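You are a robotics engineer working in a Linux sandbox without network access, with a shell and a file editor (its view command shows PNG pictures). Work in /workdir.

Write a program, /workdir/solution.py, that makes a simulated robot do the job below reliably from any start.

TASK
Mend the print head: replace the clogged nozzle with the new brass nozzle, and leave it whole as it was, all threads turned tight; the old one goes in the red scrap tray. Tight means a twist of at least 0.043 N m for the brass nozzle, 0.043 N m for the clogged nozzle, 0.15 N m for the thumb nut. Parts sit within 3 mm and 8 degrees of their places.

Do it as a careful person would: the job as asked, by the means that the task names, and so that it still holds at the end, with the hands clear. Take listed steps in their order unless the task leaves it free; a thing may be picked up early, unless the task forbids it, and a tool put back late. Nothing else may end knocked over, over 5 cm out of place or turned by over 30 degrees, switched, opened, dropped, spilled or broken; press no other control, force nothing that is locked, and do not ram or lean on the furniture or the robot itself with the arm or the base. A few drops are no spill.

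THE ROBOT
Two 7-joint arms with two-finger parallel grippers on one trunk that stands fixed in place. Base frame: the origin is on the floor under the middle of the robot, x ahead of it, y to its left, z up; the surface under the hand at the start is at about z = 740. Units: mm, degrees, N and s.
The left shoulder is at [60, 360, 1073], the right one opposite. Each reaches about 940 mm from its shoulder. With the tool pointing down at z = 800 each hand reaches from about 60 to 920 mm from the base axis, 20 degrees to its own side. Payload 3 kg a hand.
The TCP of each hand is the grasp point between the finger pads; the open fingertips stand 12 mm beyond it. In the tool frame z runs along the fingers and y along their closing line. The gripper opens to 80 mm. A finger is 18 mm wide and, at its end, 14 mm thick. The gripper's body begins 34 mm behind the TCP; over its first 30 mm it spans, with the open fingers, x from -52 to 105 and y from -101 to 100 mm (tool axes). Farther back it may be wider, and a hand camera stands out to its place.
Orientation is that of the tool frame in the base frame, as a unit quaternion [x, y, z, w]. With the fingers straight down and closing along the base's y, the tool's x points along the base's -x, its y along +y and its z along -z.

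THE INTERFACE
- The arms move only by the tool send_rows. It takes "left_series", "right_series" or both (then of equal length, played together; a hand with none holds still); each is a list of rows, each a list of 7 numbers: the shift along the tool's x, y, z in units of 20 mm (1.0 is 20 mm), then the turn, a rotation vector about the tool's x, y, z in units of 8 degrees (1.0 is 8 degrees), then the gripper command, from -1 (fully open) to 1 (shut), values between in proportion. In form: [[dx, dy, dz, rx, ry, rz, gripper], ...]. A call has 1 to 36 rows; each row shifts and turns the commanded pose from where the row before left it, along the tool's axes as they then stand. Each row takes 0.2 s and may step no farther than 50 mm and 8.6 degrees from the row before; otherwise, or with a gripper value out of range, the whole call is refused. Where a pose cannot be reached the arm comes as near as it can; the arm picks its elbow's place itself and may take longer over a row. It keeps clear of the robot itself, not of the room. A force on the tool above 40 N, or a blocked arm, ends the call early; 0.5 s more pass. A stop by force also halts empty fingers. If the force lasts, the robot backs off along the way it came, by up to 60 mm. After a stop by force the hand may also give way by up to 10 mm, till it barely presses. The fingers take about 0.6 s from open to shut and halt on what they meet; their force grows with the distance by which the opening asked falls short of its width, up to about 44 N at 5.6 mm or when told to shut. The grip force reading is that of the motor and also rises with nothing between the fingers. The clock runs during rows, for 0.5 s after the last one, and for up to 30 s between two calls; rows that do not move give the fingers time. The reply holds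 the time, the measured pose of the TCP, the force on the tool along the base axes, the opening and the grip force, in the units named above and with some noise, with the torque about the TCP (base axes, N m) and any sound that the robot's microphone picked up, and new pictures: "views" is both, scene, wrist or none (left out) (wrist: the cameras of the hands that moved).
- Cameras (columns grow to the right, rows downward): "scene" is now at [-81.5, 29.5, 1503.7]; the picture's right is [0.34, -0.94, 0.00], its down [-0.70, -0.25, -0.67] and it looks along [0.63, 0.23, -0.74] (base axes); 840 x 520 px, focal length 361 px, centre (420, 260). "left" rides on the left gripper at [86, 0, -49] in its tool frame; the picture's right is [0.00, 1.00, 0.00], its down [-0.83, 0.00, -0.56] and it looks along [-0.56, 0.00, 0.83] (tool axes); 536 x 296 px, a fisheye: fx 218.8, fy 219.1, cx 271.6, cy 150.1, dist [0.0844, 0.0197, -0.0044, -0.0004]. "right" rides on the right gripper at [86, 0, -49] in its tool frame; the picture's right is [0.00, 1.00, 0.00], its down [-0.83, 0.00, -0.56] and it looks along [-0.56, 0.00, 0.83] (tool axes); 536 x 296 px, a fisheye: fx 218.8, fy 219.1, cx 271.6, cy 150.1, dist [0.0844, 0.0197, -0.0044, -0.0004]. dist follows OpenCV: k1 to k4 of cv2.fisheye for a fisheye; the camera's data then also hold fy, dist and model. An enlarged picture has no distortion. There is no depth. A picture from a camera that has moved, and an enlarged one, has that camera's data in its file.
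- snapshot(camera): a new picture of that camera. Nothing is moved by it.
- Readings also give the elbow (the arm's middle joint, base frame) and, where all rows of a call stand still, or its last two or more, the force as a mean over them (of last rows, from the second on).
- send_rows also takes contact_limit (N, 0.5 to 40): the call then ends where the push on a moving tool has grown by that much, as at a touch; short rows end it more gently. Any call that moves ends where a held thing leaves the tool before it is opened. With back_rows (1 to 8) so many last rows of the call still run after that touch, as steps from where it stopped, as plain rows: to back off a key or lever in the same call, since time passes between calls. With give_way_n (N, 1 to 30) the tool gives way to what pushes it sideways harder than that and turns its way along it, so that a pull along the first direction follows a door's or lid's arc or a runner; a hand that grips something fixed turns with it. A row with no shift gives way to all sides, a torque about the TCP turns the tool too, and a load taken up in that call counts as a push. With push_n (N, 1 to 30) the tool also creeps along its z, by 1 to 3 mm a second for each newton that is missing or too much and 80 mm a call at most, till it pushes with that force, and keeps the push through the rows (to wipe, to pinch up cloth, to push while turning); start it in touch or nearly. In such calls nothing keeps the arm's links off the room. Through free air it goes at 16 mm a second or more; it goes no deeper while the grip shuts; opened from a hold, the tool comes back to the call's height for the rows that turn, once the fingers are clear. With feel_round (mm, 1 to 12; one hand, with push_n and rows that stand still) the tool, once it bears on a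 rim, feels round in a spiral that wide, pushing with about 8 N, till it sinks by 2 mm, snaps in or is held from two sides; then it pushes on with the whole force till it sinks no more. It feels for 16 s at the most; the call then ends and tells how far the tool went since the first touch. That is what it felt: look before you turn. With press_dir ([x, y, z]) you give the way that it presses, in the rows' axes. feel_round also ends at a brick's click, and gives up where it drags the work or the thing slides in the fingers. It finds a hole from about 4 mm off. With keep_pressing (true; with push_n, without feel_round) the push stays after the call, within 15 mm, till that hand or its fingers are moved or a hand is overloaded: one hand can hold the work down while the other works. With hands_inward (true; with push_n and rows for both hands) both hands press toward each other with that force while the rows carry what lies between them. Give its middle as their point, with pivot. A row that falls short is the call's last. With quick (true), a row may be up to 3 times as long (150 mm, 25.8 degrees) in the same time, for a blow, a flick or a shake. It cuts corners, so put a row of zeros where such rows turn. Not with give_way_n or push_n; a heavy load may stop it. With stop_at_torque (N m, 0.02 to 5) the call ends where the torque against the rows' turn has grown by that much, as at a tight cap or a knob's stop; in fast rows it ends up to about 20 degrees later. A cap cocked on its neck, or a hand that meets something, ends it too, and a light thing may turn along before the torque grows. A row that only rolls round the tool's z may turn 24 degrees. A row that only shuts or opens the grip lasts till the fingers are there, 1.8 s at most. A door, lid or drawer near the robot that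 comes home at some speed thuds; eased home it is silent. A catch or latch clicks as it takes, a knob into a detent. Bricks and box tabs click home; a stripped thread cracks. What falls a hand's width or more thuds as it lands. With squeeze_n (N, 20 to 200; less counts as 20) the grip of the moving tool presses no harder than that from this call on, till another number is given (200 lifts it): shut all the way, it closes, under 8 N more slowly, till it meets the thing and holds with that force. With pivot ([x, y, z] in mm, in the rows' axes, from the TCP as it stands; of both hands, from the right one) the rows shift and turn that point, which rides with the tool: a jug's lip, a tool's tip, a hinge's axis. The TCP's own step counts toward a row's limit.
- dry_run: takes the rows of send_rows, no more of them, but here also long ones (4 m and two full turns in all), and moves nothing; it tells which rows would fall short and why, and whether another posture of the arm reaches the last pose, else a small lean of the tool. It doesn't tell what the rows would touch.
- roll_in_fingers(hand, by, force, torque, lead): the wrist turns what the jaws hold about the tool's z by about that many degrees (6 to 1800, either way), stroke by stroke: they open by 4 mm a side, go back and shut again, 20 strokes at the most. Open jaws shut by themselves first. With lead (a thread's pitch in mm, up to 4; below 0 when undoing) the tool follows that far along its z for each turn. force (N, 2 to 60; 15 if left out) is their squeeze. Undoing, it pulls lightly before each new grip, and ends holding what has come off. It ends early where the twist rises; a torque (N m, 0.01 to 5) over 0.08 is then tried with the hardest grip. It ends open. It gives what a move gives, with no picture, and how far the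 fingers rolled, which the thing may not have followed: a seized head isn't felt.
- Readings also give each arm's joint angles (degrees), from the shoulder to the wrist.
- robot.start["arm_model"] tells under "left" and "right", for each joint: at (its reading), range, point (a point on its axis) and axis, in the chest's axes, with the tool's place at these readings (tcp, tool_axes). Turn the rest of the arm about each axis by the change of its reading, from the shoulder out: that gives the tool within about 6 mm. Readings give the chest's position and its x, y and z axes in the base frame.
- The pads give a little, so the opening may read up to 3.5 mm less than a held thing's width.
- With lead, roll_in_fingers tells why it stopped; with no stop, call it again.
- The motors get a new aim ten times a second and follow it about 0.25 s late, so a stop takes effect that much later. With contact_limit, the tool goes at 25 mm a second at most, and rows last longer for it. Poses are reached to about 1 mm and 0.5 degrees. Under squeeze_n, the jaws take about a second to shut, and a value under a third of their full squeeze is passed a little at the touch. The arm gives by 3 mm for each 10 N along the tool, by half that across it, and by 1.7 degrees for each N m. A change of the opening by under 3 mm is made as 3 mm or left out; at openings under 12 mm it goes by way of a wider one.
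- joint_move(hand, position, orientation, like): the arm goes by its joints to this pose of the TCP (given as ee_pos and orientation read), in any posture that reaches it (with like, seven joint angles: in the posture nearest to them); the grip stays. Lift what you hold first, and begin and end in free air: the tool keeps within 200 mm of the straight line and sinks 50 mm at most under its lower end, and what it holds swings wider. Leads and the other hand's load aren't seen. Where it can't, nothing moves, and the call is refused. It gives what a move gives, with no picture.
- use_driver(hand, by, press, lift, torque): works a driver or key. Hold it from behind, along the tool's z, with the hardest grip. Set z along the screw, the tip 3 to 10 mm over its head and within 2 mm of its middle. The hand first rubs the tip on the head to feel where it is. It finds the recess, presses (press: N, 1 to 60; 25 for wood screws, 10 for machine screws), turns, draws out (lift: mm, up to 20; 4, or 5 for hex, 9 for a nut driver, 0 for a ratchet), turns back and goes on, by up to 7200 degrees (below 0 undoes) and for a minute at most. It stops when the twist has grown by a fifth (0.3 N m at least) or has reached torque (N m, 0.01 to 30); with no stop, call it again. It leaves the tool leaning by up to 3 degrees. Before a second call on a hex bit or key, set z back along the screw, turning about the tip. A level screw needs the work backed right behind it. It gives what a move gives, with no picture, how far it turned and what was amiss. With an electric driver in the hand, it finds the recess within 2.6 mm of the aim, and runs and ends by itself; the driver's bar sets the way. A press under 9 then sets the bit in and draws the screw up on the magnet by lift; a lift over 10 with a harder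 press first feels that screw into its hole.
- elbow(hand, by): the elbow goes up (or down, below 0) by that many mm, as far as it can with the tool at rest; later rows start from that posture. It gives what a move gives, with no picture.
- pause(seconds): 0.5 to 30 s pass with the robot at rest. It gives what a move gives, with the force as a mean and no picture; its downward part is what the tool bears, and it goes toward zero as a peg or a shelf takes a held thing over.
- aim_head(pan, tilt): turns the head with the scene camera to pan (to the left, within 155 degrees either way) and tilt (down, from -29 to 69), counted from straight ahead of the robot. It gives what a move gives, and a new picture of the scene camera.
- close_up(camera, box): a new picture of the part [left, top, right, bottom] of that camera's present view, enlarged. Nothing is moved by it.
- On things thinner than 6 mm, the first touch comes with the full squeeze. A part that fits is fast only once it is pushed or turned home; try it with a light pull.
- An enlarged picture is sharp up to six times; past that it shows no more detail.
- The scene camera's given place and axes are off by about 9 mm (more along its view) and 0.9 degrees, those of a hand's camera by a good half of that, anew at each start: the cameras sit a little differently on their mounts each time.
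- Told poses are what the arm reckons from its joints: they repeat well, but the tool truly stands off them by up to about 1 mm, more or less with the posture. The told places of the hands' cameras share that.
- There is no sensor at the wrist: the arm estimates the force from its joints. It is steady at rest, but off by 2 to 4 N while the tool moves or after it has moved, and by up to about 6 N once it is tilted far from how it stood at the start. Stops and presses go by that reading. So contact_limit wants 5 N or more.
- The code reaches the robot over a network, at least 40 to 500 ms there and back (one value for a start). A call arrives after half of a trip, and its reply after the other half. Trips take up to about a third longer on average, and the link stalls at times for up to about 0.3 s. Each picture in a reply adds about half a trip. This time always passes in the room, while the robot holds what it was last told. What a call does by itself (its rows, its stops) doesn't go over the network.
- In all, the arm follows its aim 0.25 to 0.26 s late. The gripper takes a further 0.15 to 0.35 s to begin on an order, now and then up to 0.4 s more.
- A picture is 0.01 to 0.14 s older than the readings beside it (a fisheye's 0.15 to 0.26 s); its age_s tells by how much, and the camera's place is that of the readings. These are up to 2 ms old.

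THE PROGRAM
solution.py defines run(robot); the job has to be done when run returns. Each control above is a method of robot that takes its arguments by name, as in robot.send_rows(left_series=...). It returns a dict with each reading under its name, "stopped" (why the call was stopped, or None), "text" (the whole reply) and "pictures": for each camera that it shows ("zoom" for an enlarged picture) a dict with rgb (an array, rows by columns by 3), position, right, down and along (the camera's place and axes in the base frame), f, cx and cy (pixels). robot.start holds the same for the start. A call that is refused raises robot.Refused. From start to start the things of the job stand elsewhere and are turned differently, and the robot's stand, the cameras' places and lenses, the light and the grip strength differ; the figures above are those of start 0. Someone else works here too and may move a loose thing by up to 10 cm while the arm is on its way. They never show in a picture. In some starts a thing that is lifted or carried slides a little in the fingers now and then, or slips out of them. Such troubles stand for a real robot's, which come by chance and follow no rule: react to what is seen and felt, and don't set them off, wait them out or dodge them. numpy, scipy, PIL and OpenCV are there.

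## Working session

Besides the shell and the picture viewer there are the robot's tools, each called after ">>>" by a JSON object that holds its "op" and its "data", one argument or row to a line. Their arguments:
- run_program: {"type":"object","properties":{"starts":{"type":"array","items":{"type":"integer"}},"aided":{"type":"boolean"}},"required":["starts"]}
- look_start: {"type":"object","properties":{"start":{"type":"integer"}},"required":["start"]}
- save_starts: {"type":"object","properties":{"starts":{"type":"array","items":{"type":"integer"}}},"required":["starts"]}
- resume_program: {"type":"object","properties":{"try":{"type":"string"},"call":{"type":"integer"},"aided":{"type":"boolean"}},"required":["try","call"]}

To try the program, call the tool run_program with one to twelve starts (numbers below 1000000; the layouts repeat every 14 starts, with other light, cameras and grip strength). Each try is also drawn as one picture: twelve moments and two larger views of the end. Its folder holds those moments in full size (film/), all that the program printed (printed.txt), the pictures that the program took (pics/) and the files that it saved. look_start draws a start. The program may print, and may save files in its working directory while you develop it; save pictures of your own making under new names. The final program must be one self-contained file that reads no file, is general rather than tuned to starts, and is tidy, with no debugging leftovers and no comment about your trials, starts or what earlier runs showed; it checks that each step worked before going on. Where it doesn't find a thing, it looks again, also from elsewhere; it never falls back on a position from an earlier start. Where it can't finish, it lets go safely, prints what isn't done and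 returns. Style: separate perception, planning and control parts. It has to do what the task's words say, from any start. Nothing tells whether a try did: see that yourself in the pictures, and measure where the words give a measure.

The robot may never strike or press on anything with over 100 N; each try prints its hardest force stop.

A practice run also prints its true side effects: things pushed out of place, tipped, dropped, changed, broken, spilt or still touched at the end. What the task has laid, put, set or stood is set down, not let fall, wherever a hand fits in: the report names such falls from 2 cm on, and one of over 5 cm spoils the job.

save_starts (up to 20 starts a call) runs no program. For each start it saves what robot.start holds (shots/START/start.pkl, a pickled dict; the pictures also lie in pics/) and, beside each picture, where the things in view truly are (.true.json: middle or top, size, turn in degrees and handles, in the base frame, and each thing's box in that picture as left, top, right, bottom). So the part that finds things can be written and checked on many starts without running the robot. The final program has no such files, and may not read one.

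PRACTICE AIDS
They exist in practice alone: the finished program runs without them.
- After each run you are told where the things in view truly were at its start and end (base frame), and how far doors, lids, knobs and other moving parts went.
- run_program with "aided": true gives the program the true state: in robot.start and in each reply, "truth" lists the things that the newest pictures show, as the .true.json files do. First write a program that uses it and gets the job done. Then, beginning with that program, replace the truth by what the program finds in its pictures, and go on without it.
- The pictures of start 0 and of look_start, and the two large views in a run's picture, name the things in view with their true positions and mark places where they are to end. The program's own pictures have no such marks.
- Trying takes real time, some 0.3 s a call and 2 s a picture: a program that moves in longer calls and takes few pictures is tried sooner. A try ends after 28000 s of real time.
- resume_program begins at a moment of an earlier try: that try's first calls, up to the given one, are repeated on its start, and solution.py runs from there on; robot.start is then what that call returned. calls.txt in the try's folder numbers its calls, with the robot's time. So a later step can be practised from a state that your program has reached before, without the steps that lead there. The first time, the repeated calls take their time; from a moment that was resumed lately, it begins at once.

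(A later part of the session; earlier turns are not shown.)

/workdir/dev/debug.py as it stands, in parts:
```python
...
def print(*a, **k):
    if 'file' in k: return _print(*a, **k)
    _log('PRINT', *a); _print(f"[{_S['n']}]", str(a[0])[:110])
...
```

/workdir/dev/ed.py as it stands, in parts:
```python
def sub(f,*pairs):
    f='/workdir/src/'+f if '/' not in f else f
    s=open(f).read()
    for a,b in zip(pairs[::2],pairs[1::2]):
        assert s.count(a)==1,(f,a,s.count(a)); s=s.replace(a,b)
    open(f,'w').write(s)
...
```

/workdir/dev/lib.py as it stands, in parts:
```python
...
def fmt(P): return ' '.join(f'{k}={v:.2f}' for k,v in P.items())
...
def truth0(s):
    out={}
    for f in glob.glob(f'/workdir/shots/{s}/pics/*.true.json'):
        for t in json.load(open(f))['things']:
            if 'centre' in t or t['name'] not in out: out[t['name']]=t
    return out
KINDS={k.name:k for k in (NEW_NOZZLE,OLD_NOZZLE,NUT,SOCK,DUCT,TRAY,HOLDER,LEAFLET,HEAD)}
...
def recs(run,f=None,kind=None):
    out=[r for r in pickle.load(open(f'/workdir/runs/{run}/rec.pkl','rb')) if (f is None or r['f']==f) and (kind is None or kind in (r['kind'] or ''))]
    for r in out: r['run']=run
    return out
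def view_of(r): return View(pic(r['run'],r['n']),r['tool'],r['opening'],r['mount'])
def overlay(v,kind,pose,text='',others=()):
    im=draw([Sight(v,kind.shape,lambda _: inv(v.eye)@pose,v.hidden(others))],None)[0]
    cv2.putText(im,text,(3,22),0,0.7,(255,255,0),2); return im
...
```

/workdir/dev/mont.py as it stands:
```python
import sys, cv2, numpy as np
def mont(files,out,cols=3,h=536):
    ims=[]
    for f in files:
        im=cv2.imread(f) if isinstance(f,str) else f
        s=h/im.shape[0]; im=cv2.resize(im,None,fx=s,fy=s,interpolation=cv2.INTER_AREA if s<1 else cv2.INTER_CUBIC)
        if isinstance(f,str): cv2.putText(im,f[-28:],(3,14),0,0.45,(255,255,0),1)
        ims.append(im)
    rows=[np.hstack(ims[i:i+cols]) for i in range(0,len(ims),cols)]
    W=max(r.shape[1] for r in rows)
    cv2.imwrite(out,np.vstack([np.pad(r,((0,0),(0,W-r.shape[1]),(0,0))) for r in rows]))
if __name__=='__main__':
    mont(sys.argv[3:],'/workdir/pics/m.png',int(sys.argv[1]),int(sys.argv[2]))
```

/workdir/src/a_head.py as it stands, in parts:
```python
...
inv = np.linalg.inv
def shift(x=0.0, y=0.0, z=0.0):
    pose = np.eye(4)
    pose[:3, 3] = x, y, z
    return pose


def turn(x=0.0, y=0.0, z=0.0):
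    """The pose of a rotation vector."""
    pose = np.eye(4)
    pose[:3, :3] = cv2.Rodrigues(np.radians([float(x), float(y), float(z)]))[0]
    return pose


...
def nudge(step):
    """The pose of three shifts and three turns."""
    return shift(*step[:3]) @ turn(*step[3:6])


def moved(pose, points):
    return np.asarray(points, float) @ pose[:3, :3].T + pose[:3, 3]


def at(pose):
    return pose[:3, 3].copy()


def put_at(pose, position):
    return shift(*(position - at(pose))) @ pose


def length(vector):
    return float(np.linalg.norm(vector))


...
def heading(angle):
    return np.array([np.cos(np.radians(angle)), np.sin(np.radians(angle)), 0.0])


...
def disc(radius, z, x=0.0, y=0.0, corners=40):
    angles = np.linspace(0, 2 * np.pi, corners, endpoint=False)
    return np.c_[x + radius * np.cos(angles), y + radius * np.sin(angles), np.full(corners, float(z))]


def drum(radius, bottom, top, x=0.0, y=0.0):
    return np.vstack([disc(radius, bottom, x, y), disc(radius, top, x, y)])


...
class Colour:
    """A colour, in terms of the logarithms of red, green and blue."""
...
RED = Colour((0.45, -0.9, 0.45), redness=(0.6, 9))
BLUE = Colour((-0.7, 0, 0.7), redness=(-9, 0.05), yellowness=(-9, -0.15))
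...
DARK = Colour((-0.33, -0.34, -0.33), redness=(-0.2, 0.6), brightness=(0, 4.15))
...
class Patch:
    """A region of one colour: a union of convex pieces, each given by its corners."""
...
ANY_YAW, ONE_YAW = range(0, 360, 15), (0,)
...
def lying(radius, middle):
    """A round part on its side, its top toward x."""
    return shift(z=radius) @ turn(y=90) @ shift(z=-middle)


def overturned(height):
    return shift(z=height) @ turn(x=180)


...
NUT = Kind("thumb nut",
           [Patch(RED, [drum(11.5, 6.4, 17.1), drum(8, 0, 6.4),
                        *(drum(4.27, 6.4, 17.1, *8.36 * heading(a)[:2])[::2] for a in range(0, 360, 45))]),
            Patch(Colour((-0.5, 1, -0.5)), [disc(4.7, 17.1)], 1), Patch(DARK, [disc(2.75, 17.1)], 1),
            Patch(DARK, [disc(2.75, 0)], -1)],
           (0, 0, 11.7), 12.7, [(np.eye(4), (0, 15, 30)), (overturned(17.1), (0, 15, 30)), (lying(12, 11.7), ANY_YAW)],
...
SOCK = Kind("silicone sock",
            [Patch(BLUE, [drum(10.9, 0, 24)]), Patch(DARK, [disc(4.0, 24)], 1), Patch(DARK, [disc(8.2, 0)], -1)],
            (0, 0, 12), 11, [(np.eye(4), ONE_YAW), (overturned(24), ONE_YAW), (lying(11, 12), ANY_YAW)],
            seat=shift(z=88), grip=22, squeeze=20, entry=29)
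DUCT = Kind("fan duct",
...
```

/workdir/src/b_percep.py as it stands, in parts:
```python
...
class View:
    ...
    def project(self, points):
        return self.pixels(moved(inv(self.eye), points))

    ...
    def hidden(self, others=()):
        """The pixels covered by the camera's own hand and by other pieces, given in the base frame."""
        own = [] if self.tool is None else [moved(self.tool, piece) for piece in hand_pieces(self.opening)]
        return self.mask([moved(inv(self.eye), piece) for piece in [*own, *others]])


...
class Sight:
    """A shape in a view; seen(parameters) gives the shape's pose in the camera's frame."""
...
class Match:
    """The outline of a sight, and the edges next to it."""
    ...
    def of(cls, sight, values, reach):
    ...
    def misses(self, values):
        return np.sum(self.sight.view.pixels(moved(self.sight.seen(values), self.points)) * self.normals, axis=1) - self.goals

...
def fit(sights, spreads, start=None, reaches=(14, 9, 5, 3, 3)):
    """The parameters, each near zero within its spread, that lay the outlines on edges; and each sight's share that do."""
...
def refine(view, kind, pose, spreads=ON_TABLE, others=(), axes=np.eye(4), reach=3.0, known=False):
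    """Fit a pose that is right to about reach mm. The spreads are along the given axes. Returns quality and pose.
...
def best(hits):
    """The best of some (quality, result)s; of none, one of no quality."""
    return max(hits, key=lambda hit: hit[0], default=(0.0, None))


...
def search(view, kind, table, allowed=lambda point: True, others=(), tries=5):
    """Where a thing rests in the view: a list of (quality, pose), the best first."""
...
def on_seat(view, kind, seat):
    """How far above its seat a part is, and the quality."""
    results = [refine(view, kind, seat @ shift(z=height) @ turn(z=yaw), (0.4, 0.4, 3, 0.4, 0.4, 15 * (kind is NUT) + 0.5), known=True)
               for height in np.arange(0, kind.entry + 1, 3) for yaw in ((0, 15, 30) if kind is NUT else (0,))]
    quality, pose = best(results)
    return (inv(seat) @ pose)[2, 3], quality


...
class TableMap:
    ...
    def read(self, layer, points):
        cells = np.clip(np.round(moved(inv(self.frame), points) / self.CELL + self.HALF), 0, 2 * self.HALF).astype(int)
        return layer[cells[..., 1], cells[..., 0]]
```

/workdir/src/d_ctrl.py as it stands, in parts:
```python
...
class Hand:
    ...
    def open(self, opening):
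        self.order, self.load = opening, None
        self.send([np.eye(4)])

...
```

```bash
cd /workdir && cat dev/ed.py dev/lib.py dev/pl.py dev/debug.py dev/tr.sh build.sh; echo ------; cat dev/v7.py; echo -----; cat dev/v8.py; ls runs | tail -30; ls dev
```

```text
def sub(f,*pairs):
    f='/workdir/src/'+f if '/' not in f else f
    s=open(f).read()
    for a,b in zip(pairs[::2],pairs[1::2]):
        assert s.count(a)==1,(f,a,s.count(a)); s=s.replace(a,b)
    open(f,'w').write(s)
def swap(f,start,end,new):
    f='/workdir/src/'+f if '/' not in f else f
    s=open(f).read(); assert s.count(start)==1,(start,s.count(start)); i=s.index(start); j=s.index(end,i+1) if end else len(s)
    open(f,'w').write(s[:i]+new+s[j:])
import pickle,sys,glob,json,os
sys.path.insert(0,'/workdir/dev')
from mont import mont
for _f in sorted(glob.glob('/workdir/src/[a-c]*.py')): exec(compile(open(_f).read(),_f,'exec'))
np.set_printoptions(precision=2,suppress=True,linewidth=180)
def mkpose(p,q):
    T=np.eye(4); T[:3,:3]=Rotation.from_quat(q).as_matrix(); T[:3,3]=p; return T
def draw(sights,values,img=None,k=1):
    out={}
    for s in sights:
        im=out.setdefault(id(s.view),cv2.resize(((s.view.rgb[...,::-1]/255.)**0.7*255).astype('uint8'),None,fx=k,fy=k,interpolation=cv2.INTER_CUBIC))
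        p,n,c,_=outline(s.view,s.shape,s.seen(values),s.hidden)
        if len(p)==0: continue
        px=s.view.pixels(moved(s.seen(values),p)); o,st=edge_offsets(s.view,px,n,c,3)
        for q,oo,ss in zip(px,o,st):
            cv2.circle(im,tuple(np.round(((q+.5)*k-.5)*8).astype(int)),6,(0,255,0) if abs(oo)<1.6 and ss>0.07 else (255,0,255),-1,cv2.LINE_AA,3)
    return list(out.values())
STARTS=[0,1,2,3,4,5,7,8,9,10,11,12]
def data(s): return pickle.load(open(f'/workdir/runs/013_start{s}/data.pkl','rb'))
def outline_x(view,shapes,seen,hidden):
    """outline of shapes[0], with the same points on each of the other shapes"""
    src=open('/workdir/src/b_percep.py').read()
    global _ox
    if '_ox' not in globals():
        s=src[src.index('def outline('):src.index('def edge_offsets')]
        s=s.replace('def outline(view, shape,','def _ox(view, shape, K,').replace('np.zeros((0, 8))','np.zeros((0,3*K+5))').replace('moved(seen, piece)','moved(seen,piece[:,:3])').replace('moved(seen, points)','moved(seen,points[:,:3])').replace('[3, 5]','[3*K,3*K+2]')
        exec(s,globals())
    merged=[Patch(ps[0].colour,[np.hstack(pc) for pc in zip(*[p.pieces for p in ps])],ps[0].facing) for ps in zip(*shapes)]
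    p,n,c=_ox(view,merged,len(shapes),seen,hidden)
    return p.reshape(len(p),len(shapes),3).transpose(1,0,2),n,c
def bundle(P,keys,groups,reach=4,sig=1.0):
    """groups: list of dict(m=values, sp=spreads, sights=fn(P,m)->list of Sight). One Gauss-Newton step on shape and poses."""
    K=len(keys); A=np.eye(K)/sig**2; b=np.zeros(K); keep=[]; tot=[]
    Ps=[P]+[{**P,k:P[k]+0.02} for k in keys]
    for g in groups:
        m=g['m']; sp=np.array(g['sp'],float); fr=np.flatnonzero(sp)
        SS=g['sights'](P,m); shp=[g['shapes'](p) for p in Ps]; Js=[];Jm=[];r=[];w=[]
        for i,s in enumerate(SS):
            p,n,c=outline_x(s.view,[x[i] for x in shp],s.seen(m),s.hidden)
            if p.shape[1]<5: continue
            f=lambda pts,mm: np.sum(s.view.pixels(moved(s.seen(mm),pts))*n,1)
            o,st=edge_offsets(s.view,s.view.pixels(moved(s.seen(m),p[0])),n,c,reach); b0=f(p[0],m)
            Js.append(np.array([f(x,m)-b0 for x in p[1:]]).T/0.02); Jm.append(np.array([f(p[0],m+0.02*np.eye(len(m))[k])-b0 for k in fr]).T/0.02)
            r.append(-o); w.append(np.clip((st-.04)/.12,0,1)/(1+(o/(reach/3))**2)**2/4)
        Js,Jm,r,w=map(np.concatenate,(Js,Jm,r,w)); tot.append(np.abs(r))
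        Amm=Jm.T@(w[:,None]*Jm)+np.diag(sp[fr]**-2); Asm=Js.T@(w[:,None]*Jm); bm=Jm.T@(w*r)+m[fr]/sp[fr]**2
        A+=Js.T@(w[:,None]*Js)-Asm@np.linalg.solve(Amm,Asm.T); b+=Js.T@(w*r)-Asm@np.linalg.solve(Amm,bm); keep.append((Amm,Asm,bm,fr))
    ds=-np.linalg.solve(A,b)
    for g,(Amm,Asm,bm,fr) in zip(groups,keep): g['m'][fr]-=np.linalg.solve(Amm,bm+Asm.T@ds)
    return {**P,**{k:P[k]+d for k,d in zip(keys,ds)}},np.median(np.concatenate(tot))
def fmt(P): return ' '.join(f'{k}={v:.2f}' for k,v in P.items())
def wire(view,pieces,T=np.eye(4),im=None,k=1,col=(0,255,0)):
    if im is None: im=cv2.resize(((view.rgb[...,::-1]/255.)**0.6*255).astype('uint8'),None,fx=k,fy=k,interpolation=cv2.INTER_CUBIC)
    for pc in pieces:
        px=np.round(((view.project(moved(T,pc))+.5)*k-.5)*8).astype(np.int32)
        if len(pc)==8:
            for i in range(8):
                for b in (1,2,4):
                    if not i&b: cv2.line(im,tuple(px[i]),tuple(px[i|b]),col,1,cv2.LINE_AA,3)
        else: cv2.polylines(im,[cv2.convexHull(px)],True,col,1,cv2.LINE_AA,3)
    return im
def raw_tool(c):
    Rc=np.array([c['right'],c['down'],c['along']]).T; a=np.array([-0.562,0,0.827]); a/=length(a)
    Rm=np.array([[0,1,0],np.cross(a,[0,1,0]),a]).T
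    T=np.eye(4); T[:3,:3]=Rc@Rm.T; T[:3,3]=c['position']-T[:3,:3]@[85.9,0,-48.2]; return T
def truth0(s):
    out={}
    for f in glob.glob(f'/workdir/shots/{s}/pics/*.true.json'):
        for t in json.load(open(f))['things']:
            if 'centre' in t or t['name'] not in out: out[t['name']]=t
    return out
KINDS={k.name:k for k in (NEW_NOZZLE,OLD_NOZZLE,NUT,SOCK,DUCT,TRAY,HOLDER,LEAFLET,HEAD)}
def pic(run,n):
    cl=[int(l.split()[0]) for l in open(f'/workdir/runs/{run}/calls.txt') if l.split()[-1]=='close_up']
    fs=sorted(glob.glob(f'/workdir/runs/{run}/pics/*_zoom.png'),key=lambda f:int(os.path.basename(f).split('_')[0]))
    f=fs[cl.index(n-1)]; p=json.load(open(f[:-4]+'.json')); p={k:np.array(v) if isinstance(v,list) else v for k,v in p.items()}
    p['rgb']=cv2.imread(f)[...,::-1].copy(); return p
def recs(run,f=None,kind=None):
    out=[r for r in pickle.load(open(f'/workdir/runs/{run}/rec.pkl','rb')) if (f is None or r['f']==f) and (kind is None or kind in (r['kind'] or ''))]
    for r in out: r['run']=run
    return out
def view_of(r): return View(pic(r['run'],r['n']),r['tool'],r['opening'],r['mount'])
def overlay(v,kind,pose,text='',others=()):
    im=draw([Sight(v,kind.shape,lambda _: inv(v.eye)@pose,v.hidden(others))],None)[0]
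    cv2.putText(im,text,(3,22),0,0.7,(255,255,0),2); return im
def jaws(v,kind): return v.tool@np.diag([1,min(1,v.opening/(2*kind.radius)) if kind is SOCK else 1,1,1])
exec(open('/workdir/dev/lib.py').read())
import time
P,M=pickle.load(open('/workdir/dev/M2.pkl','rb'))
TIP={0:38,1:78,2:-160,3:95,4:40,5:97,7:-84,8:-131,9:47,10:135,11:105,12:88}
def mkroom(s):
    d=data(s); room=Room(740); H=shift(d['H'][0],d['H'][1],740)@turn(z=d['face']+90); room.places[HEAD]=H
    v=View(d['over'],raw_tool(d['over']),80,M[s][:6]); room.map=TableMap(v,H)
    for k in (LEAFLET,TRAY,HOLDER):
        room.places[k]=search(v,k,740,room.is_about,room.pieces() if k is not LEAFLET else ())[0][1]
    N=d['truth']['brass nozzle']['centre']; room.places[NEW_NOZZLE]=shift(N[0],N[1],740)@turn(z=TIP[s])@lying(6.5,18.5)
    st=pickle.load(open(f'/workdir/shots/{s}/start.pkl','rb'))
    return room,{x:Chain(st,x) for x in ('left','right')}
def desc(o):
    if o is None: return 'NONE'
    z=o.pose[:3,2]; x=o.pose[:3,0]; y=o.pose[:3,1]; side=azimuth(y)+90
    return f"c{o.cost:.1f} {at(o.pose).round(0).astype(int).tolist()} side {(side+180)%360-180:.0f} lean {np.degrees(np.arctan2(z@heading(side),-z[2])):.0f} w{o.opening:.0f} q{o.joints.round(0).astype(int).tolist()}".replace(', ',',')
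def why(room,balls,without=()):
    out=[]
    i=np.argmin(balls[:,2]-balls[:,3]); out.append(('table',round(float(balls[i,2]-balls[i,3]-740),1),i))
    for kind,pose in room.places.items():
        if kind in without: continue
        for k,(frame,*spans) in enumerate(kind.solids):
            spans=np.array(spans,float); o=np.abs(moved(inv(pose@frame),balls[:,:3])-spans.mean(1))-np.ptp(spans,axis=1)/2
            g=np.linalg.norm(np.maximum(o,0),axis=1)-balls[:,3]; i=g.argmin()
            if g[i]<0: out.append((kind.name,k,round(float(g[i]),1),i))
    return out
def undump(run,n,tag='setback'):
    d=pickle.load(open(f'/workdir/runs/{run}/dump_{n}_{tag}.pkl','rb')); room=Room(d['table']); room.places={KINDS[a]:b for a,b in d['places'].items()}
    if d['map']: room.map=TableMap.__new__(TableMap); vars(room.map).update(d['map'])
    st=pickle.load(open(f'/workdir/runs/{run}/start.pkl','rb'))
    return room,{x:Chain(st,x) for x in ('left','right')},d


# ---------------- development wrapper (not part of the final program) ----------------
import pickle, time, traceback, functools
np.set_printoptions(precision=1, suppress=True, linewidth=200)
_LOG = open('trace.txt', 'w'); _S = dict(n=0, t=0.0, depth=0, truth={}); _REC = []
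def _log(*a):
    print(f"{_S['n']:4d} {_S['t']:6.1f} " + ' ' * _S['depth'] + ' '.join(str(x) for x in a), file=_LOG, flush=True)
def _fmt(v):
    if isinstance(v, Kind): return v.name.split()[0] if 'noz' in v.name else v.name.split()[-1]
    if isinstance(v, Hand): return v.side
    if isinstance(v, View): return f'pic{getattr(v, "n", 0)}'
    if isinstance(v, Option): return f'<c{v.cost:.1f} {_tool(v.pose)} w{v.opening:.0f} q{None if v.joints is None else v.joints.round().astype(int).tolist()}>'.replace(', ', ',')
    if isinstance(v, np.ndarray) and v.shape == (4, 4): return f'{at(v)}z{(v[:3, 2] * 100).round().astype(int)}y{azimuth(v[:3, 0]):.0f}'
    if isinstance(v, np.ndarray): return str(v) if v.size < 10 else '[..]'
    if isinstance(v, (float, np.floating)): return f'{v:.2f}'
    if isinstance(v, (list, tuple)): return '(' + ' '.join(_fmt(x) for x in v[:4]) + ')' if not (len(v) and isinstance(v[0], np.ndarray) and v[0].ndim == 2 and v[0].shape[1] == 3) else '..'
    if callable(v): return getattr(v, '__name__', '.')
    return str(v)
def _tool(T):
    side = azimuth(T[:3, 1]) + 90
    return f"{at(T)} s{(side + 180) % 360 - 180:.0f} l{np.degrees(np.arctan2(T[:3, 2] @ heading(side), -T[2, 2])):.0f}"
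class _Robot:
    def __init__(s, r): s.r = r; s.start = r.start; s.Refused = r.Refused
    def __getattr__(s, name):
        def call(**k):
            try: r = getattr(s.r, name)(**k)
            except s.r.Refused as e:
                _log('REFUSED', name, e); raise
            _S['n'] += 1; _S['t'] = r.get('time', _S['t'])
            for t in r.get('truth', ()):
                if 'centre' in t: _S['truth'][t['name']] = (t, _S['n'])
            side = k.get('hand') or ('left' if 'left_series' in k else 'right' if 'right_series' in k else None)
            if side:
                rows = k.get(side + '_series', ()); T = shift(*r[side + '_ee_pos']); T[:3, :3] = Rotation.from_quat(r[side + '_orientation']).as_matrix()
                known = ('left', 'right', 'chest', 'head', 'time', 'stops so far', 'text', 'pictures', 'truth')
                extra = {a: b for a, b in r.items() if not a.startswith(known) and b is not None}
                _log('.', name[:4], side[0], len(rows), {a: (b if not isinstance(b, list) else '..') for a, b in k.items() if 'series' not in a and a != 'hand'} or '', _tool(T), 'w', r[side + '_gripper_width'], 'F', np.array(r[side + '_contact_force']),
                     np.round(r[side + '_joint angles']).astype(int) if len(rows) > 12 or not rows else '', (str(extra.get('stopped', '')).split('):')[-1][:60] + ' ' + str({a: b for a, b in extra.items() if not a.startswith('stopped')})[:120]) if extra else '')
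            return r
        return call
def _wrap(owner, name, pre=False, rec=False):
    f = owner[name] if isinstance(owner, dict) else getattr(owner, name)
    @functools.wraps(f)
    def g(*a, **k):
        args = ' '.join(_fmt(x) for x in a if not isinstance(x, (Job, Room)) and not (isinstance(x, list) and x and isinstance(x[0], Option)))
        if pre: _log('>', name, args)
        _S['depth'] += 1; t0 = time.process_time()
        try: r = f(*a, **k)
        except Exception as e:
            _S['depth'] -= 1; _log('!', name, repr(e)[:200]); raise
        _S['depth'] -= 1
        if not pre or r is not None: _log('=', name, '' if pre else args, '->', _fmt(r), f'{time.process_time() - t0:.1f}s' if time.process_time() - t0 > 1 and not pre else '')
        if rec and isinstance(a[0], View):
            _REC.append(dict(f=name, n=a[0].n, tool=a[0].tool, opening=a[0].opening, mount=a[0].m, kind=getattr(a[1], 'name', None) if len(a) > 1 else None,
                             arg=[x for x in a[2:] if isinstance(x, (np.ndarray, float))], res=r if name != 'search' else r[:3]))
            t = _S['truth'].get(_REC[-1]['kind'])
            if t and t[1] == _S['n']:
                _REC[-1]['truth'] = t[0]
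                pose = a[0].tool @ r[0] if name == 'in_hand' else r[0][1] if name == 'search' and r else None
                _log('   truth', t[0]['centre'], 'yaw', t[0]['yaw'], 'tilt', t[0]['tilt'], '' if pose is None else f'mine {moved(pose, (a[1].corners.min(0) + a[1].corners.max(0)) / 2)} tilt {angle_between(pose[:3, 2], UP):.1f}', f"intool {moved(inv(a[0].tool), t[0]['centre'])}" if name == 'in_hand' else '')
        return r
    owner.__setitem__(name, g) if isinstance(owner, dict) else setattr(owner, name, g)
_vinit = View.__init__
def _vi(s, picture, tool=None, opening=None, mount=np.zeros(6)):
    _vinit(s, picture, tool, opening, mount); s.n = _S['n'] + 1; s.m = mount
View.__init__ = _vi
for _n in [n for n in vars(Job) if not n.startswith('_') and n not in ('steps', 'run', 'insist', 'use', 'go', 'find_leaflet', 'set_head', 'approach', 'height_on_seat') and callable(getattr(Job, n))]: _wrap(Job, _n, pre=True)
for _n in ('swing_over',): _wrap(Hand, _n, pre=True)
for _n in ('choose', 'lower'): _wrap(Hand, _n)
for _n in ('search', 'in_hand', 'on_seat', 'calibrate_on_pads'): _wrap(globals(), _n, rec=True)
for _n in ('calibrate_on_head', 'effort'): _wrap(globals(), _n)
def _dump(tag, **k):
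    room = _S['job'].room
    pickle.dump(dict(k, table=room.table, places={a.name: b for a, b in room.places.items()}, map=room.map and vars(room.map),
                     hands={h.side: dict(pose=h.pose, joints=h.joints, opening=h.opening, load=getattr(h.load, 'name', None), held=h.held, mount=h.mount) for h in _S['job'].hands}), open(f"dump_{_S['n']}_{tag}.pkl", 'wb'))
_ji = Job.__init__
def _jinit(s, robot): _ji(s, robot); _S['job'] = s; pickle.dump({a: b for a, b in robot.start.items() if a != 'pictures'}, open('start.pkl', 'wb'))
Job.__init__ = _jinit
_route = route
def route(room, chain, *a):
    r = _route(room, chain, *a)
    if r is None: _log('ROUTE NONE'); _dump('route', args=a, side='left' if chain.shoulder[1] > 0 else 'right')
    return r
_si = Setback.__init__
def _sinit(s, *a): _si(s, *a); _dump('setback')
Setback.__init__ = _sinit
_loc = Job.locate
def _locate(s, hand, kind):
    r = _loc(s, hand, kind); _log('   located', _fmt(s.room.places.get(kind)), 'truth', *([_S['truth'][kind.name][0][k] for k in ('centre', 'yaw', 'tilt')] if kind.name in _S['truth'] else ())); return r
Job.locate = _locate
_print = print
def print(*a, **k):
    if 'file' in k: return _print(*a, **k)
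    _log('PRINT', *a); _print(f"[{_S['n']}]", str(a[0])[:110])
_run = run
def run(robot):
    try:
        _run(_Robot(robot))
    except Exception:
        _log(traceback.format_exc()); _print(traceback.format_exc()[-500:])
    finally:
        pickle.dump(_REC, open('rec.pkl', 'wb')); _print('calls', _S['n'], 'time', _S['t'], 'cpu', round(time.process_time()))
#!/bin/bash
# tr.sh run from to [a]: compact trace
f=/workdir/runs/$1/trace.txt
if [ "$4" = a ]; then g='^$'; else g=' \. send\|= choose\|> locate\|   truth'; fi
awk -v a=$2 -v b=$3 '$1>=a && $1<=b' $f | grep -v "$g" | sed -E "s/^ *([0-9]+) +[0-9.]+/\1/; s/\{'contact_limit': 6.0\}/CL/; s/the force on the tool changed by as much as was asked.*/TOUCH/; s/\[ +/[/g; s/([0-9.]) +([-0-9])/\1 \2/g; s/ +$//; s/ +\]/]/g; s/is_about \.\. 2//" | cut -c1-${W:-170}
#!/bin/bash
cd /workdir
if [ "$1" = final ]; then cat src/[a-e]*.py > solution.py; else cat src/[a-e]*.py dev/debug.py $1 > solution.py; fi
python -m py_compile solution.py && wc -l solution.py; python -m pyflakes solution.py 2>/dev/null | head
------
exec(open('/workdir/dev/lib.py').read())
ims=[]
def crop(im,v,p,r):
    c=v.project(p).astype(int); im=cv2.copyMakeBorder(im,r,r,r,r,0); return im[c[1]:c[1]+2*r,c[0]:c[0]+2*r].copy()
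L=[(17,'search','sock',293),(17,'search','sock',321),(17,'search','sock',263),(17,'in_hand','sock',119),(14,'on_seat','sock',0),(16,'in_hand','nut',65),(26,'in_hand','nut',71),(15,'in_hand','nut',0),(14,'on_seat','nut',0),(19,'in_hand','nut',77)]
for s,f,kn,n in L:
    r=[r for r in recs(f'016_start{s}',f,kn) if r['n']==n or n==0][-1]; v=view_of(r); k=KINDS[r['kind']]
    if f=='search': q,pose=search(v,k,740.5,tries=2)[0]
    elif f=='in_hand': q,pose=refine(v,k,jaws(v,k)@r['arg'][0],(0.01,0.5,3,0.5,0.01,3),axes=v.tool,reach=4)
    else: q,pose=best([refine(v,k,r['arg'][0]@turn(z=a),(.4,.4,3,.4,.4,15)) for a in (0,15,30)])
    p=moved(pose,k.middle); rr=int(21*v.focal/length(p-at(v.eye))); im=cv2.resize(crop(overlay(v,k,pose),v,p,rr),(310,310),interpolation=cv2.INTER_CUBIC)
    cv2.putText(im,f"{s}/{n} {q:.2f}",(3,22),0,0.7,(255,255,0),2); ims.append(im)
mont(ims,'pics/m.png',5,310)
-----
exec(open('/workdir/dev/lib.py').read())
import time
runs=[f'016_start{s}' for s in (14,15,16,17,19,20,21,24,25,26)]
_ref=refine; Q=[]
def refine(*a,**k):
    r=_ref(*a,**k); Q.append(r[0]); return r
res={}
for run in runs:
    prev=None
    for r in recs(run,'in_hand'):
        if r['n']>400: break
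        v=view_of(r); k=KINDS[r['kind']]; Q.clear(); h,f=in_hand(v,k,r['arg'][0])
        t=r.get('truth'); tilt=angle_between((v.tool@r['arg'][0])[:3,2],UP)
        bad=t and abs(tilt-t['tilt'])>5
        res.setdefault(k.name,[]).append(f"{Q[0]:.2f}"+('' if f else f'!{run[9:]}/{r["n"]}')+('*' if bad else '')+(f'(s{(moved(h,k.middle)-moved(r["arg"][0],k.middle))[2]:.1f})' if abs((moved(h,k.middle)-moved(r["arg"][0],k.middle))[2])>1 else ''))
for k,v in res.items(): print(k,' '.join(v))
print('sock search')
for r in recs('016_start17','search','sock')[:14]:
    v=view_of(r); hits=search(v,SOCK,740.5,tries=2)
    print(r['n'],[(round(float(q),2),(p[:3,2]*10).round().astype(int).tolist()) for q,p in hits[:3]])
010_start6
011_start6
012_start6
013_start0
013_start1
013_start10
013_start11
013_start12
013_start2
013_start3
013_start4
013_start5
013_start7
013_start8
013_start9
014_start8
015_start0
015_start12
015_start4
015_start5
016_start14
016_start15
016_start16
016_start17
016_start19
016_start20
016_start21
016_start24
016_start25
016_start26
M.pkl
M2.pkl
base.py
cal1.py
cal2.py
cal3.py
cal4.py
cal5.py
debug.py
e1.py
e10.py
e2.py
e3.py
e4.py
e5.py
e6.py
e7.py
e8.py
e9.py
ed.py
kin0.py
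lib.py
mont.py
pl.py
plan_test.py
pt2.py
pt3.py
st6.py
t.py
t1.py
t2.py
t3.py
tr.sh
v1.py
v2.py
v3.py
v4.py
v5.py
v6.py
v7.py
v8.py
```

```bash
cd /workdir && cat > dev/v9.py <<'EOF'
exec(open('/workdir/dev/lib.py').read())
import time
runs=[f'016_start{s}' for s in (14,15,16,17,19,20,21,24,25,26)]
def sock(P):
    return [Patch(BLUE,[np.vstack([drum(P['R'],P['cb'],P['L']-P['ct']),disc(P['R']-P['cb'],0),disc(P['R']-P['ct'],P['L'])])]),Patch(DARK,[disc(P['rt'],P['L'])],1),Patch(DARK,[disc(P['rb'],P['zb'])],-1)]
def nut(P):
    return [Patch(RED,[drum(P['R'],P['z0'],P['H']),drum(P['rb'],0,P['z0']),*(drum(P['rl'],P['z0'],P['H'],*(P['Ro']-P['rl'])*heading(a)[:2])[::2] for a in range(0,360,45))]),
            Patch(Colour((-0.5,1,-0.5)),[disc(P['ri'],P['H'])],1),Patch(DARK,[disc(P['rh'],P['H'])],1),Patch(DARK,[disc(2.75,0)],-1)]
which=sys.argv[1]
K=SOCK if which=='sock' else NUT; mk=sock if which=='sock' else nut
P=dict(R=10.9,L=23.2,cb=0.6,ct=0.6,rt=4.0,rb=7.8,zb=0.5) if which=='sock' else dict(R=11.5,z0=6.4,H=17.1,rb=8,rl=4.27,Ro=12.63,ri=4.7,rh=2.75)
items=[]
for run in runs:
    seen=set()
    for r in recs(run,None,which):
        if r['n']>400 and run[-2:]!='17' or r['f']=='calibrate_on_pads': continue
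        v=None
        if r['f']=='search' and r['res'] and r['res'][0][0]>0.4:
            v=view_of(r); hits=search(v,K,r['arg'][0] if r['arg'] else 740.5,tries=2)
            if hits: items.append([r,v,hits[0][1],(15,15,1.0,.2,.2,20),np.eye(4)])
        elif r['f']=='on_seat' and r['res'][1]>0.4:
            v=view_of(r); q,p=best([refine(v,K,r['arg'][0]@shift(z=r['res'][0])@turn(z=a),(.4,.4,3,.4,.4,15),known=True) for a in (0,15,30)])
            items.append([r,v,p,(.5,.5,3,.4,.4,15),np.eye(4)])
        elif r['f']=='in_hand' and which=='nut' and len([s for s in seen])<3:
            v=view_of(r); q,p=best([refine(v,K,v.tool@r['arg'][0]@turn(z=a),(.3,.5,3,.5,.5,10),axes=v.tool,known=True) for a in (0,15,30)]); seen.add(r['n'])
            items.append([r,v,p,(.3,.5,3,.5,.5,10),v.tool])
print(len(items),[(i[0]['f'][:2],i[0]['run'][9:],i[0]['n']) for i in items])
H=[i[1].hidden() for i in items]
def score(P,update=False):
    shape=mk(P); tot=[]
    for it,h in zip(items,H):
        r,v,pose,sp,axes=it
        pivot=put_at(axes,moved(pose,K.middle)); seen=inv(v.eye)@pivot; rest=inv(pivot)@pose
        s=Sight(v,shape,lambda st: seen@nudge(st)@rest,h)
        st,_=fit([s],sp,reaches=(5,4,3)); m=Match.of(s,st,4)
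        tot.append(np.mean(np.exp(-0.5*(m.misses(st)/1.3)**2)*(m.trusts>0.25)) if len(m.points) else 0)
        if update: it[2]=v.eye@s.seen(st)
    return np.mean(tot),tot
cur,t=score(P,True); print(fmt(P),cur)
for step in (0.6,0.6,0.3,0.3,0.15):
    for k in P:
        for sg in (-1,1):
            Q={**P,k:P[k]+sg*step}
            if Q[k]<0: continue
            sc,_=score(Q)
            if sc>cur+0.001: P,cur=Q,sc; break
    cur,t=score(P,True); print(fmt(P),round(cur,3),flush=True)
print(np.round(t,2))
ims=[]
def crop(im,v,p,r):
    c=v.project(p).astype(int); im=cv2.copyMakeBorder(im,r,r,r,r,0); return im[c[1]:c[1]+2*r,c[0]:c[0]+2*r].copy()
K.shape=mk(P)
for r,v,pose,_,_ in items[::max(1,len(items)//10)][:10]:
    p=moved(pose,K.middle); rr=int(21*v.focal/length(p-at(v.eye))); ims.append(cv2.resize(crop(overlay(v,K,pose),v,p,rr),(310,310),interpolation=cv2.INTER_CUBIC))
mont(ims,f'pics/m_{which}.png',5,310)
print('seat z',[round((inv(r['arg'][0])@p)[2,3],1) for r,v,p,_,_ in items if r['f']=='on_seat'])
print('table z',[round(moved(p,np.vstack(K.shape[0].pieces))[:,2].min()-r['arg'][0],1) for r,v,p,_,_ in items if r['f']=='search'])
EOF
(timeout 550 python dev/v9.py sock > /tmp/sock.txt 2>&1 &) ; timeout 550 python dev/v9.py nut; cat /tmp/sock.txt
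```

```text
30 [('in', '14', 68), ('in', '14', 72), ('in', '14', 291), ('on', '14', 310), ('in', '15', 76), ('in', '15', 80), ('in', '15', 329), ('on', '15', 355), ('in', '16', 65), ('in', '16', 69), ('in', '16', 276), ('in', '17', 70), ('in', '17', 76), ('in', '19', 77), ('in', '19', 80), ('in', '20', 69), ('in', '20', 73), ('in', '20', 297), ('on', '20', 326), ('in', '21', 60), ('in', '21', 67), ('in', '24', 74), ('in', '24', 78), ('in', '24', 81), ('in', '25', 71), ('in', '25', 77), ('in', '25', 295), ('on', '25', 322), ('in', '26', 71), ('in', '26', 77)]
R=11.50 z0=6.40 H=17.10 rb=8.00 rl=4.27 Ro=12.63 ri=4.70 rh=2.75 0.6743398975144036
R=11.50 z0=7.00 H=17.10 rb=7.40 rl=4.27 Ro=12.63 ri=4.70 rh=2.75 0.742
R=11.50 z0=7.00 H=17.10 rb=6.80 rl=4.27 Ro=12.63 ri=4.70 rh=2.75 0.774
R=11.20 z0=6.70 H=17.10 rb=6.80 rl=4.27 Ro=12.63 ri=4.70 rh=2.75 0.782
R=11.20 z0=6.70 H=17.10 rb=7.10 rl=4.27 Ro=12.63 ri=4.70 rh=2.75 0.786
R=11.35 z0=6.70 H=16.95 rb=7.10 rl=4.27 Ro=12.63 ri=4.70 rh=2.75 0.798
[0.74 0.88 0.89 0.84 0.83 0.67 0.72 0.77 0.74 0.9  0.89 0.69 0.74 0.6  0.87 0.74 0.87 0.77 0.8  0.65 0.72 0.86 0.85 0.87 0.92 0.78 0.93 0.81 0.71 0.88]
seat z [np.float64(1.1), np.float64(1.4), np.float64(0.8), np.float64(0.8)]
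table z []
57 [('on', '14', 255), ('on', '15', 282), ('on', '16', 233), ('se', '17', 126), ('se', '17', 263), ('se', '17', 282), ('se', '17', 289), ('se', '17', 293), ('se', '17', 316), ('se', '17', 321), ('se', '17', 325), ('se', '17', 330), ('se', '17', 335), ('se', '17', 339), ('se', '17', 343), ('se', '17', 346), ('se', '17', 350), ('se', '17', 357), ('se', '17', 360), ('se', '17', 364), ('se', '17', 368), ('se', '17', 371), ('se', '17', 375), ('se', '17', 378), ('se', '17', 382), ('se', '17', 386), ('se', '17', 390), ('se', '17', 394), ('se', '17', 398), ('se', '17', 422), ('se', '17', 425), ('se', '17', 444), ('se', '17', 466), ('se', '17', 469), ('se', '17', 473), ('se', '17', 498), ('se', '17', 506), ('se', '17', 525), ('se', '17', 548), ('se', '17', 552), ('se', '17', 556), ('se', '17', 583), ('se', '17', 591), ('se', '17', 596), ('se', '17', 617), ('se', '17', 621), ('se', '17', 624), ('se', '17', 644), ('se', '17', 648), ('se', '17', 651), ('se', '17', 657), ('se', '17', 660), ('se', '17', 663), ('se', '17', 666), ('on', '19', 232), ('on', '20', 231), ('on', '25', 256)]
R=10.90 L=23.20 cb=0.60 ct=0.60 rt=4.00 rb=7.80 zb=0.50 0.7968428591463377
R=10.90 L=23.20 cb=0.00 ct=0.60 rt=4.00 rb=7.80 zb=0.50 0.881
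R=10.90 L=23.20 cb=0.00 ct=0.60 rt=4.00 rb=7.80 zb=0.50 0.883
R=10.90 L=23.20 cb=0.00 ct=0.60 rt=4.00 rb=7.50 zb=0.80 0.899
R=10.90 L=23.20 cb=0.30 ct=0.60 rt=4.00 rb=7.50 zb=0.80 0.906
R=10.90 L=23.20 cb=0.15 ct=0.60 rt=4.00 rb=7.65 zb=0.80 0.919
[0.78 0.8  0.72 0.86 0.95 0.9  0.91 0.98 0.97 0.9  0.99 0.91 0.99 0.89 0.98 0.9  0.98 0.89 0.98 0.9  0.99 0.89 0.99 0.99 0.89 0.98 0.89 0.98 0.99 0.95 0.92 0.97 0.73 0.91 0.99
 0.97 0.92 0.98 0.72 0.92 0.98 0.96 0.92 0.99 0.96 0.92 0.99 0.96 0.97 0.92 0.99 0.98 0.91 0.99 0.71 0.72 0.75]
seat z [np.float64(2.0), np.float64(1.5), np.float64(1.3), np.float64(0.9), np.float64(1.4), np.float64(1.9)]
table z [np.float64(1.3), np.float64(2.1), np.float64(0.2), np.float64(0.3), np.float64(1.1), np.float64(1.1), np.float64(0.4), np.float64(1.4), np.float64(0.6), np.float64(1.2), np.float64(0.3), np.float64(1.0), np.float64(0.2), np.float64(0.9), np.float64(0.4), np.float64(0.9), np.float64(0.6), np.float64(1.1), np.float64(0.6), np.float64(0.7), np.float64(1.2), np.float64(0.3), np.float64(1.2), np.float64(0.6), np.float64(1.2), np.float64(1.4), np.float64(0.9), np.float64(-0.0), np.float64(0.9), np.float64(3.1), np.float64(0.5), np.float64(1.2), np.float64(1.1), np.float64(0.2), np.float64(1.5), np.float64(3.0), np.float64(0.3), np.float64(1.1), np.float64(0.6), np.float64(0.7), np.float64(1.2), np.float64(0.5), np.float64(0.4), np.float64(1.4), np.float64(0.4), np.float64(1.0), np.float64(0.7), np.float64(1.4), np.float64(1.3), np.float64(0.4), np.float64(1.2)]
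```

View /workdir/pics/m_nut.png

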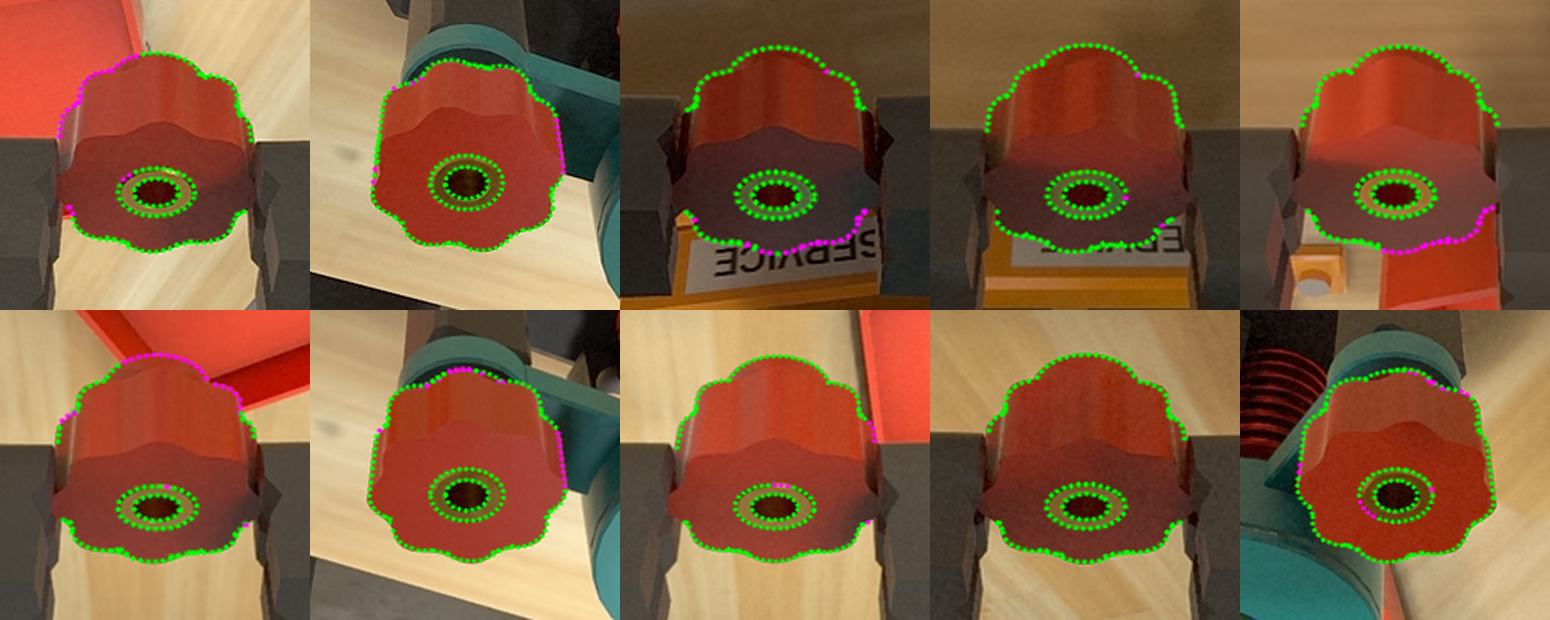

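View /workdir/pics/m_sock.png

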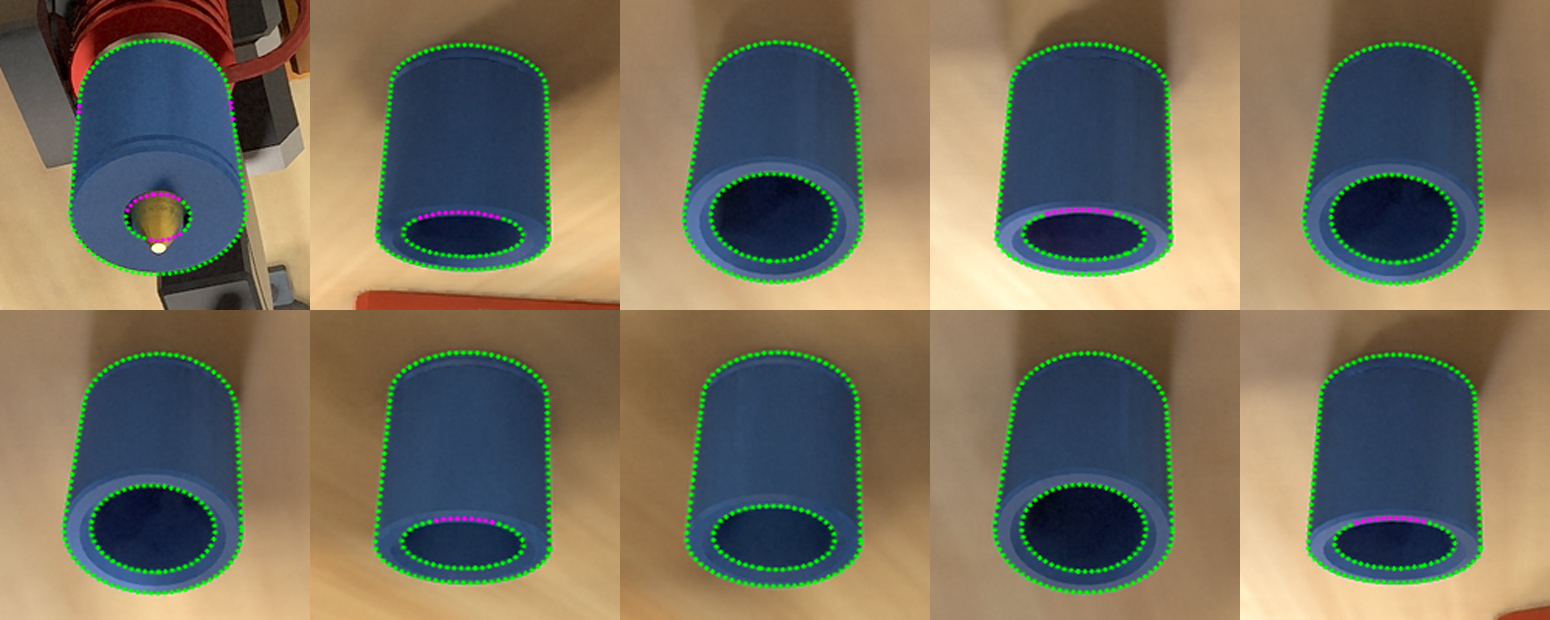

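```bash
cd /workdir && python - <<'EOF'
exec(open('/workdir/dev/lib.py').read())
for n,t in truth0(0).items(): print(n,{k:v for k,v in t.items() if k not in('name','box')})
exec(open('/workdir/dev/ed.py').read())
sub('a_head.py',"[drum(11.5, 6.4, 17.1), drum(8, 0, 6.4),","[drum(11.4, 6.8, 17.1), drum(7.1, 0, 6.8),",
"*(drum(4.27, 6.4, 17.1, *8.36","*(drum(4.27, 6.8, 17.1, *8.36",
"[Patch(BLUE, [drum(10.9, 0, 24)]), Patch(DARK, [disc(4.0, 24)], 1), Patch(DARK, [disc(8.2, 0)], -1)],\n            (0, 0, 12), 11, [(np.eye(4), ONE_YAW), (overturned(24), ONE_YAW), (lying(11, 12), ANY_YAW)],\n            seat=shift(z=88), grip=22,",
"[Patch(BLUE, [np.vstack([drum(11, 0, 22.8), disc(10.4, 23.4)])]),\n             Patch(DARK, [disc(4.0, 23.4)], 1), Patch(DARK, [disc(7.7, 0.8)], -1)],\n            (0, 0, 11.7), 11, [(np.eye(4), ONE_YAW), (overturned(23.4), ONE_YAW), (lying(11, 11.7), ANY_YAW)],\n            seat=shift(z=88.4), grip=21.6,")
EOF
python dev/v8.py
python - <<'EOF'
exec(open('/workdir/dev/lib.py').read())
runs=[f'016_start{s}' for s in (14,15,16,17,19,20,21,24,25,26)]
for run in runs:
    print(run,[(r['kind'].split()[-1],*np.round(on_seat(view_of(r),KINDS[r['kind']],r['arg'][0]),2).tolist()) for r in recs(run,'on_seat')][:6])
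EOF
```

```text
fan duct {'centre': [680.0, 103.0, 846.0], 'size': [110.0, 50.0, 16.0], 'yaw': -90.0, 'tilt': 0, 'foot_top_z': [838.0, 855.0]}
brass nozzle {'centre': [575.0, 117.0, 746.0], 'size': [13.0, 13.0, 37.0], 'yaw': -143.0, 'tilt': 90, 'foot_top_z': [740.0, 753.0]}
silicone sock {'centre': [680.0, 100.0, 840.0], 'size': [22.0, 22.0, 24.0], 'yaw': -90.0, 'tilt': 0, 'foot_top_z': [828.0, 852.0]}
thumb nut {'centre': [680.0, 148.0, 852.0], 'size': [26.0, 26.0, 17.0], 'yaw': -90.0, 'tilt': 0, 'foot_top_z': [844.0, 861.0]}
red scrap tray {'centre': [669.0, 293.0, 751.0], 'size': [120.0, 90.0, 22.0], 'yaw': -59.0, 'tilt': 0, 'foot_top_z': [740.0, 762.0]}
thumb nut 0.64(s1.7) 0.92 0.97 0.99 0.47(s4.2) 0.31 0.66 0.94 0.49 0.63 0.84 0.58 0.41 0.70 0.29!19/77 0.64 0.52 0.40 0.69 0.59 0.45 0.67 0.66 0.89 0.90 0.91 0.82 0.98 0.88 0.32 0.72
fan duct 0.77 0.96 0.93 0.73 0.62 0.94 0.91 0.59 0.85 0.84 0.94 0.80 0.75 0.74 0.43(s3.3) 0.85 0.82 0.74 0.94 0.83 0.14!20/258* 0.79 0.65 0.79 0.80 0.79 0.85 0.70 0.77 0.84 0.57 0.83
silicone sock 1.00 1.00 0.88 0.87 0.98 0.72 0.97 0.92 0.86 0.81 0.76 0.86 1.00 0.96 0.65 0.67 0.65* 0.41* 1.00 1.00 0.77 0.80 0.68 0.84 0.84 0.98 1.00 1.00 0.89 0.82 0.59 0.69 0.70 0.78 1.00 0.96 0.64 0.75 0.86 1.00
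clogged nozzle 0.72(s2.3) 0.76 0.54(s2.6) 0.71(s2.7) 0.78 0.75 0.91 0.87 0.59 0.74 0.81 0.74 0.55 0.72 0.64 0.67(s1.8) 0.68 0.75 0.67 0.67(s1.6) 0.81(s1.6)
brass nozzle 0.44 0.70 0.68 0.75 0.81 0.58 0.41 0.90 0.65 0.23!17/174 0.77 0.60 0.41!17/198* 0.80 0.76 0.65 0.64 0.66 0.67 0.77 0.14!21/169 0.72 0.57 0.46* 0.53* 0.45* 0.28!24/185 0.64 0.65 0.65 0.31!24/241* 0.68 0.88 0.63 0.08!26/177 0.62 0.87*
sock search
126 [(0.99, [-4, 9, 0]), (0.99, [-4, 9, 0]), (0.97, [-4, 9, 0])]
263 [(1.0, [-4, 9, 0]), (0.87, [4, -9, 0]), (0.21, [0, 0, 10])]
282 [(0.9, [0, 0, -10]), (0.76, [0, 0, 10]), (0.49, [9, 4, 0])]
289 [(0.92, [0, 0, -10]), (0.73, [0, 0, 10]), (0.36, [10, 1, 0])]
293 [(1.0, [0, 0, -10]), (0.65, [0, 0, 10]), (0.46, [4, 9, 0])]
316 [(1.0, [0, 0, -10]), (0.68, [0, 0, 10]), (0.44, [-9, 5, 0])]
321 [(0.91, [0, 0, -10]), (0.72, [0, 0, 10]), (0.34, [10, 0, 0])]
325 [(1.0, [0, 0, -10]), (0.65, [0, 0, 10]), (0.46, [5, 8, 0])]
330 [(0.9, [0, 0, -10]), (0.7, [0, 0, 10]), (0.42, [8, -5, 0])]
335 [(1.0, [0, 0, -10]), (0.65, [0, 0, 10]), (0.46, [4, 9, 0])]
339 [(0.91, [0, 0, -10]), (0.7, [0, 0, 10]), (0.35, [10, -2, 0])]
343 [(1.0, [0, 0, -10]), (0.65, [0, 0, 10]), (0.47, [5, 9, 0])]
346 [(0.92, [0, 0, -10]), (0.72, [0, 0, 10]), (0.35, [10, -2, 0])]
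350 [(1.0, [0, 0, -10]), (0.65, [0, 0, 10]), (0.47, [4, 9, 0])]
016_start14 [('nozzle', -0.18, 0.64), ('sock', 0.49, 0.74), ('duct', -0.06, 0.88), ('nut', 0.43, 0.92)]
016_start15 [('nozzle', 1.87, 0.66), ('nozzle', 3.85, 0.71), ('nozzle', 0.14, 0.67), ('sock', 0.29, 0.83), ('duct', -0.29, 0.83), ('nut', 0.15, 0.68)]
016_start16 [('nozzle', 0.3, 0.68), ('sock', -0.02, 0.62), ('duct', 0.67, 0.82)]
016_start17 [('nozzle', 0.34, 0.64)]
016_start19 [('nozzle', 0.08, 0.71), ('sock', -0.09, 0.62)]
016_start20 [('nozzle', 0.19, 0.68), ('sock', 0.27, 0.6), ('duct', -0.1, 0.82), ('nut', 0.13, 0.78)]
016_start21 []
016_start24 []
016_start25 [('nozzle', -0.41, 0.53), ('sock', 0.54, 0.63), ('duct', -0.07, 0.86), ('nut', -0.14, 0.78)]
016_start26 [('nozzle', 0.21, 0.0)]
```

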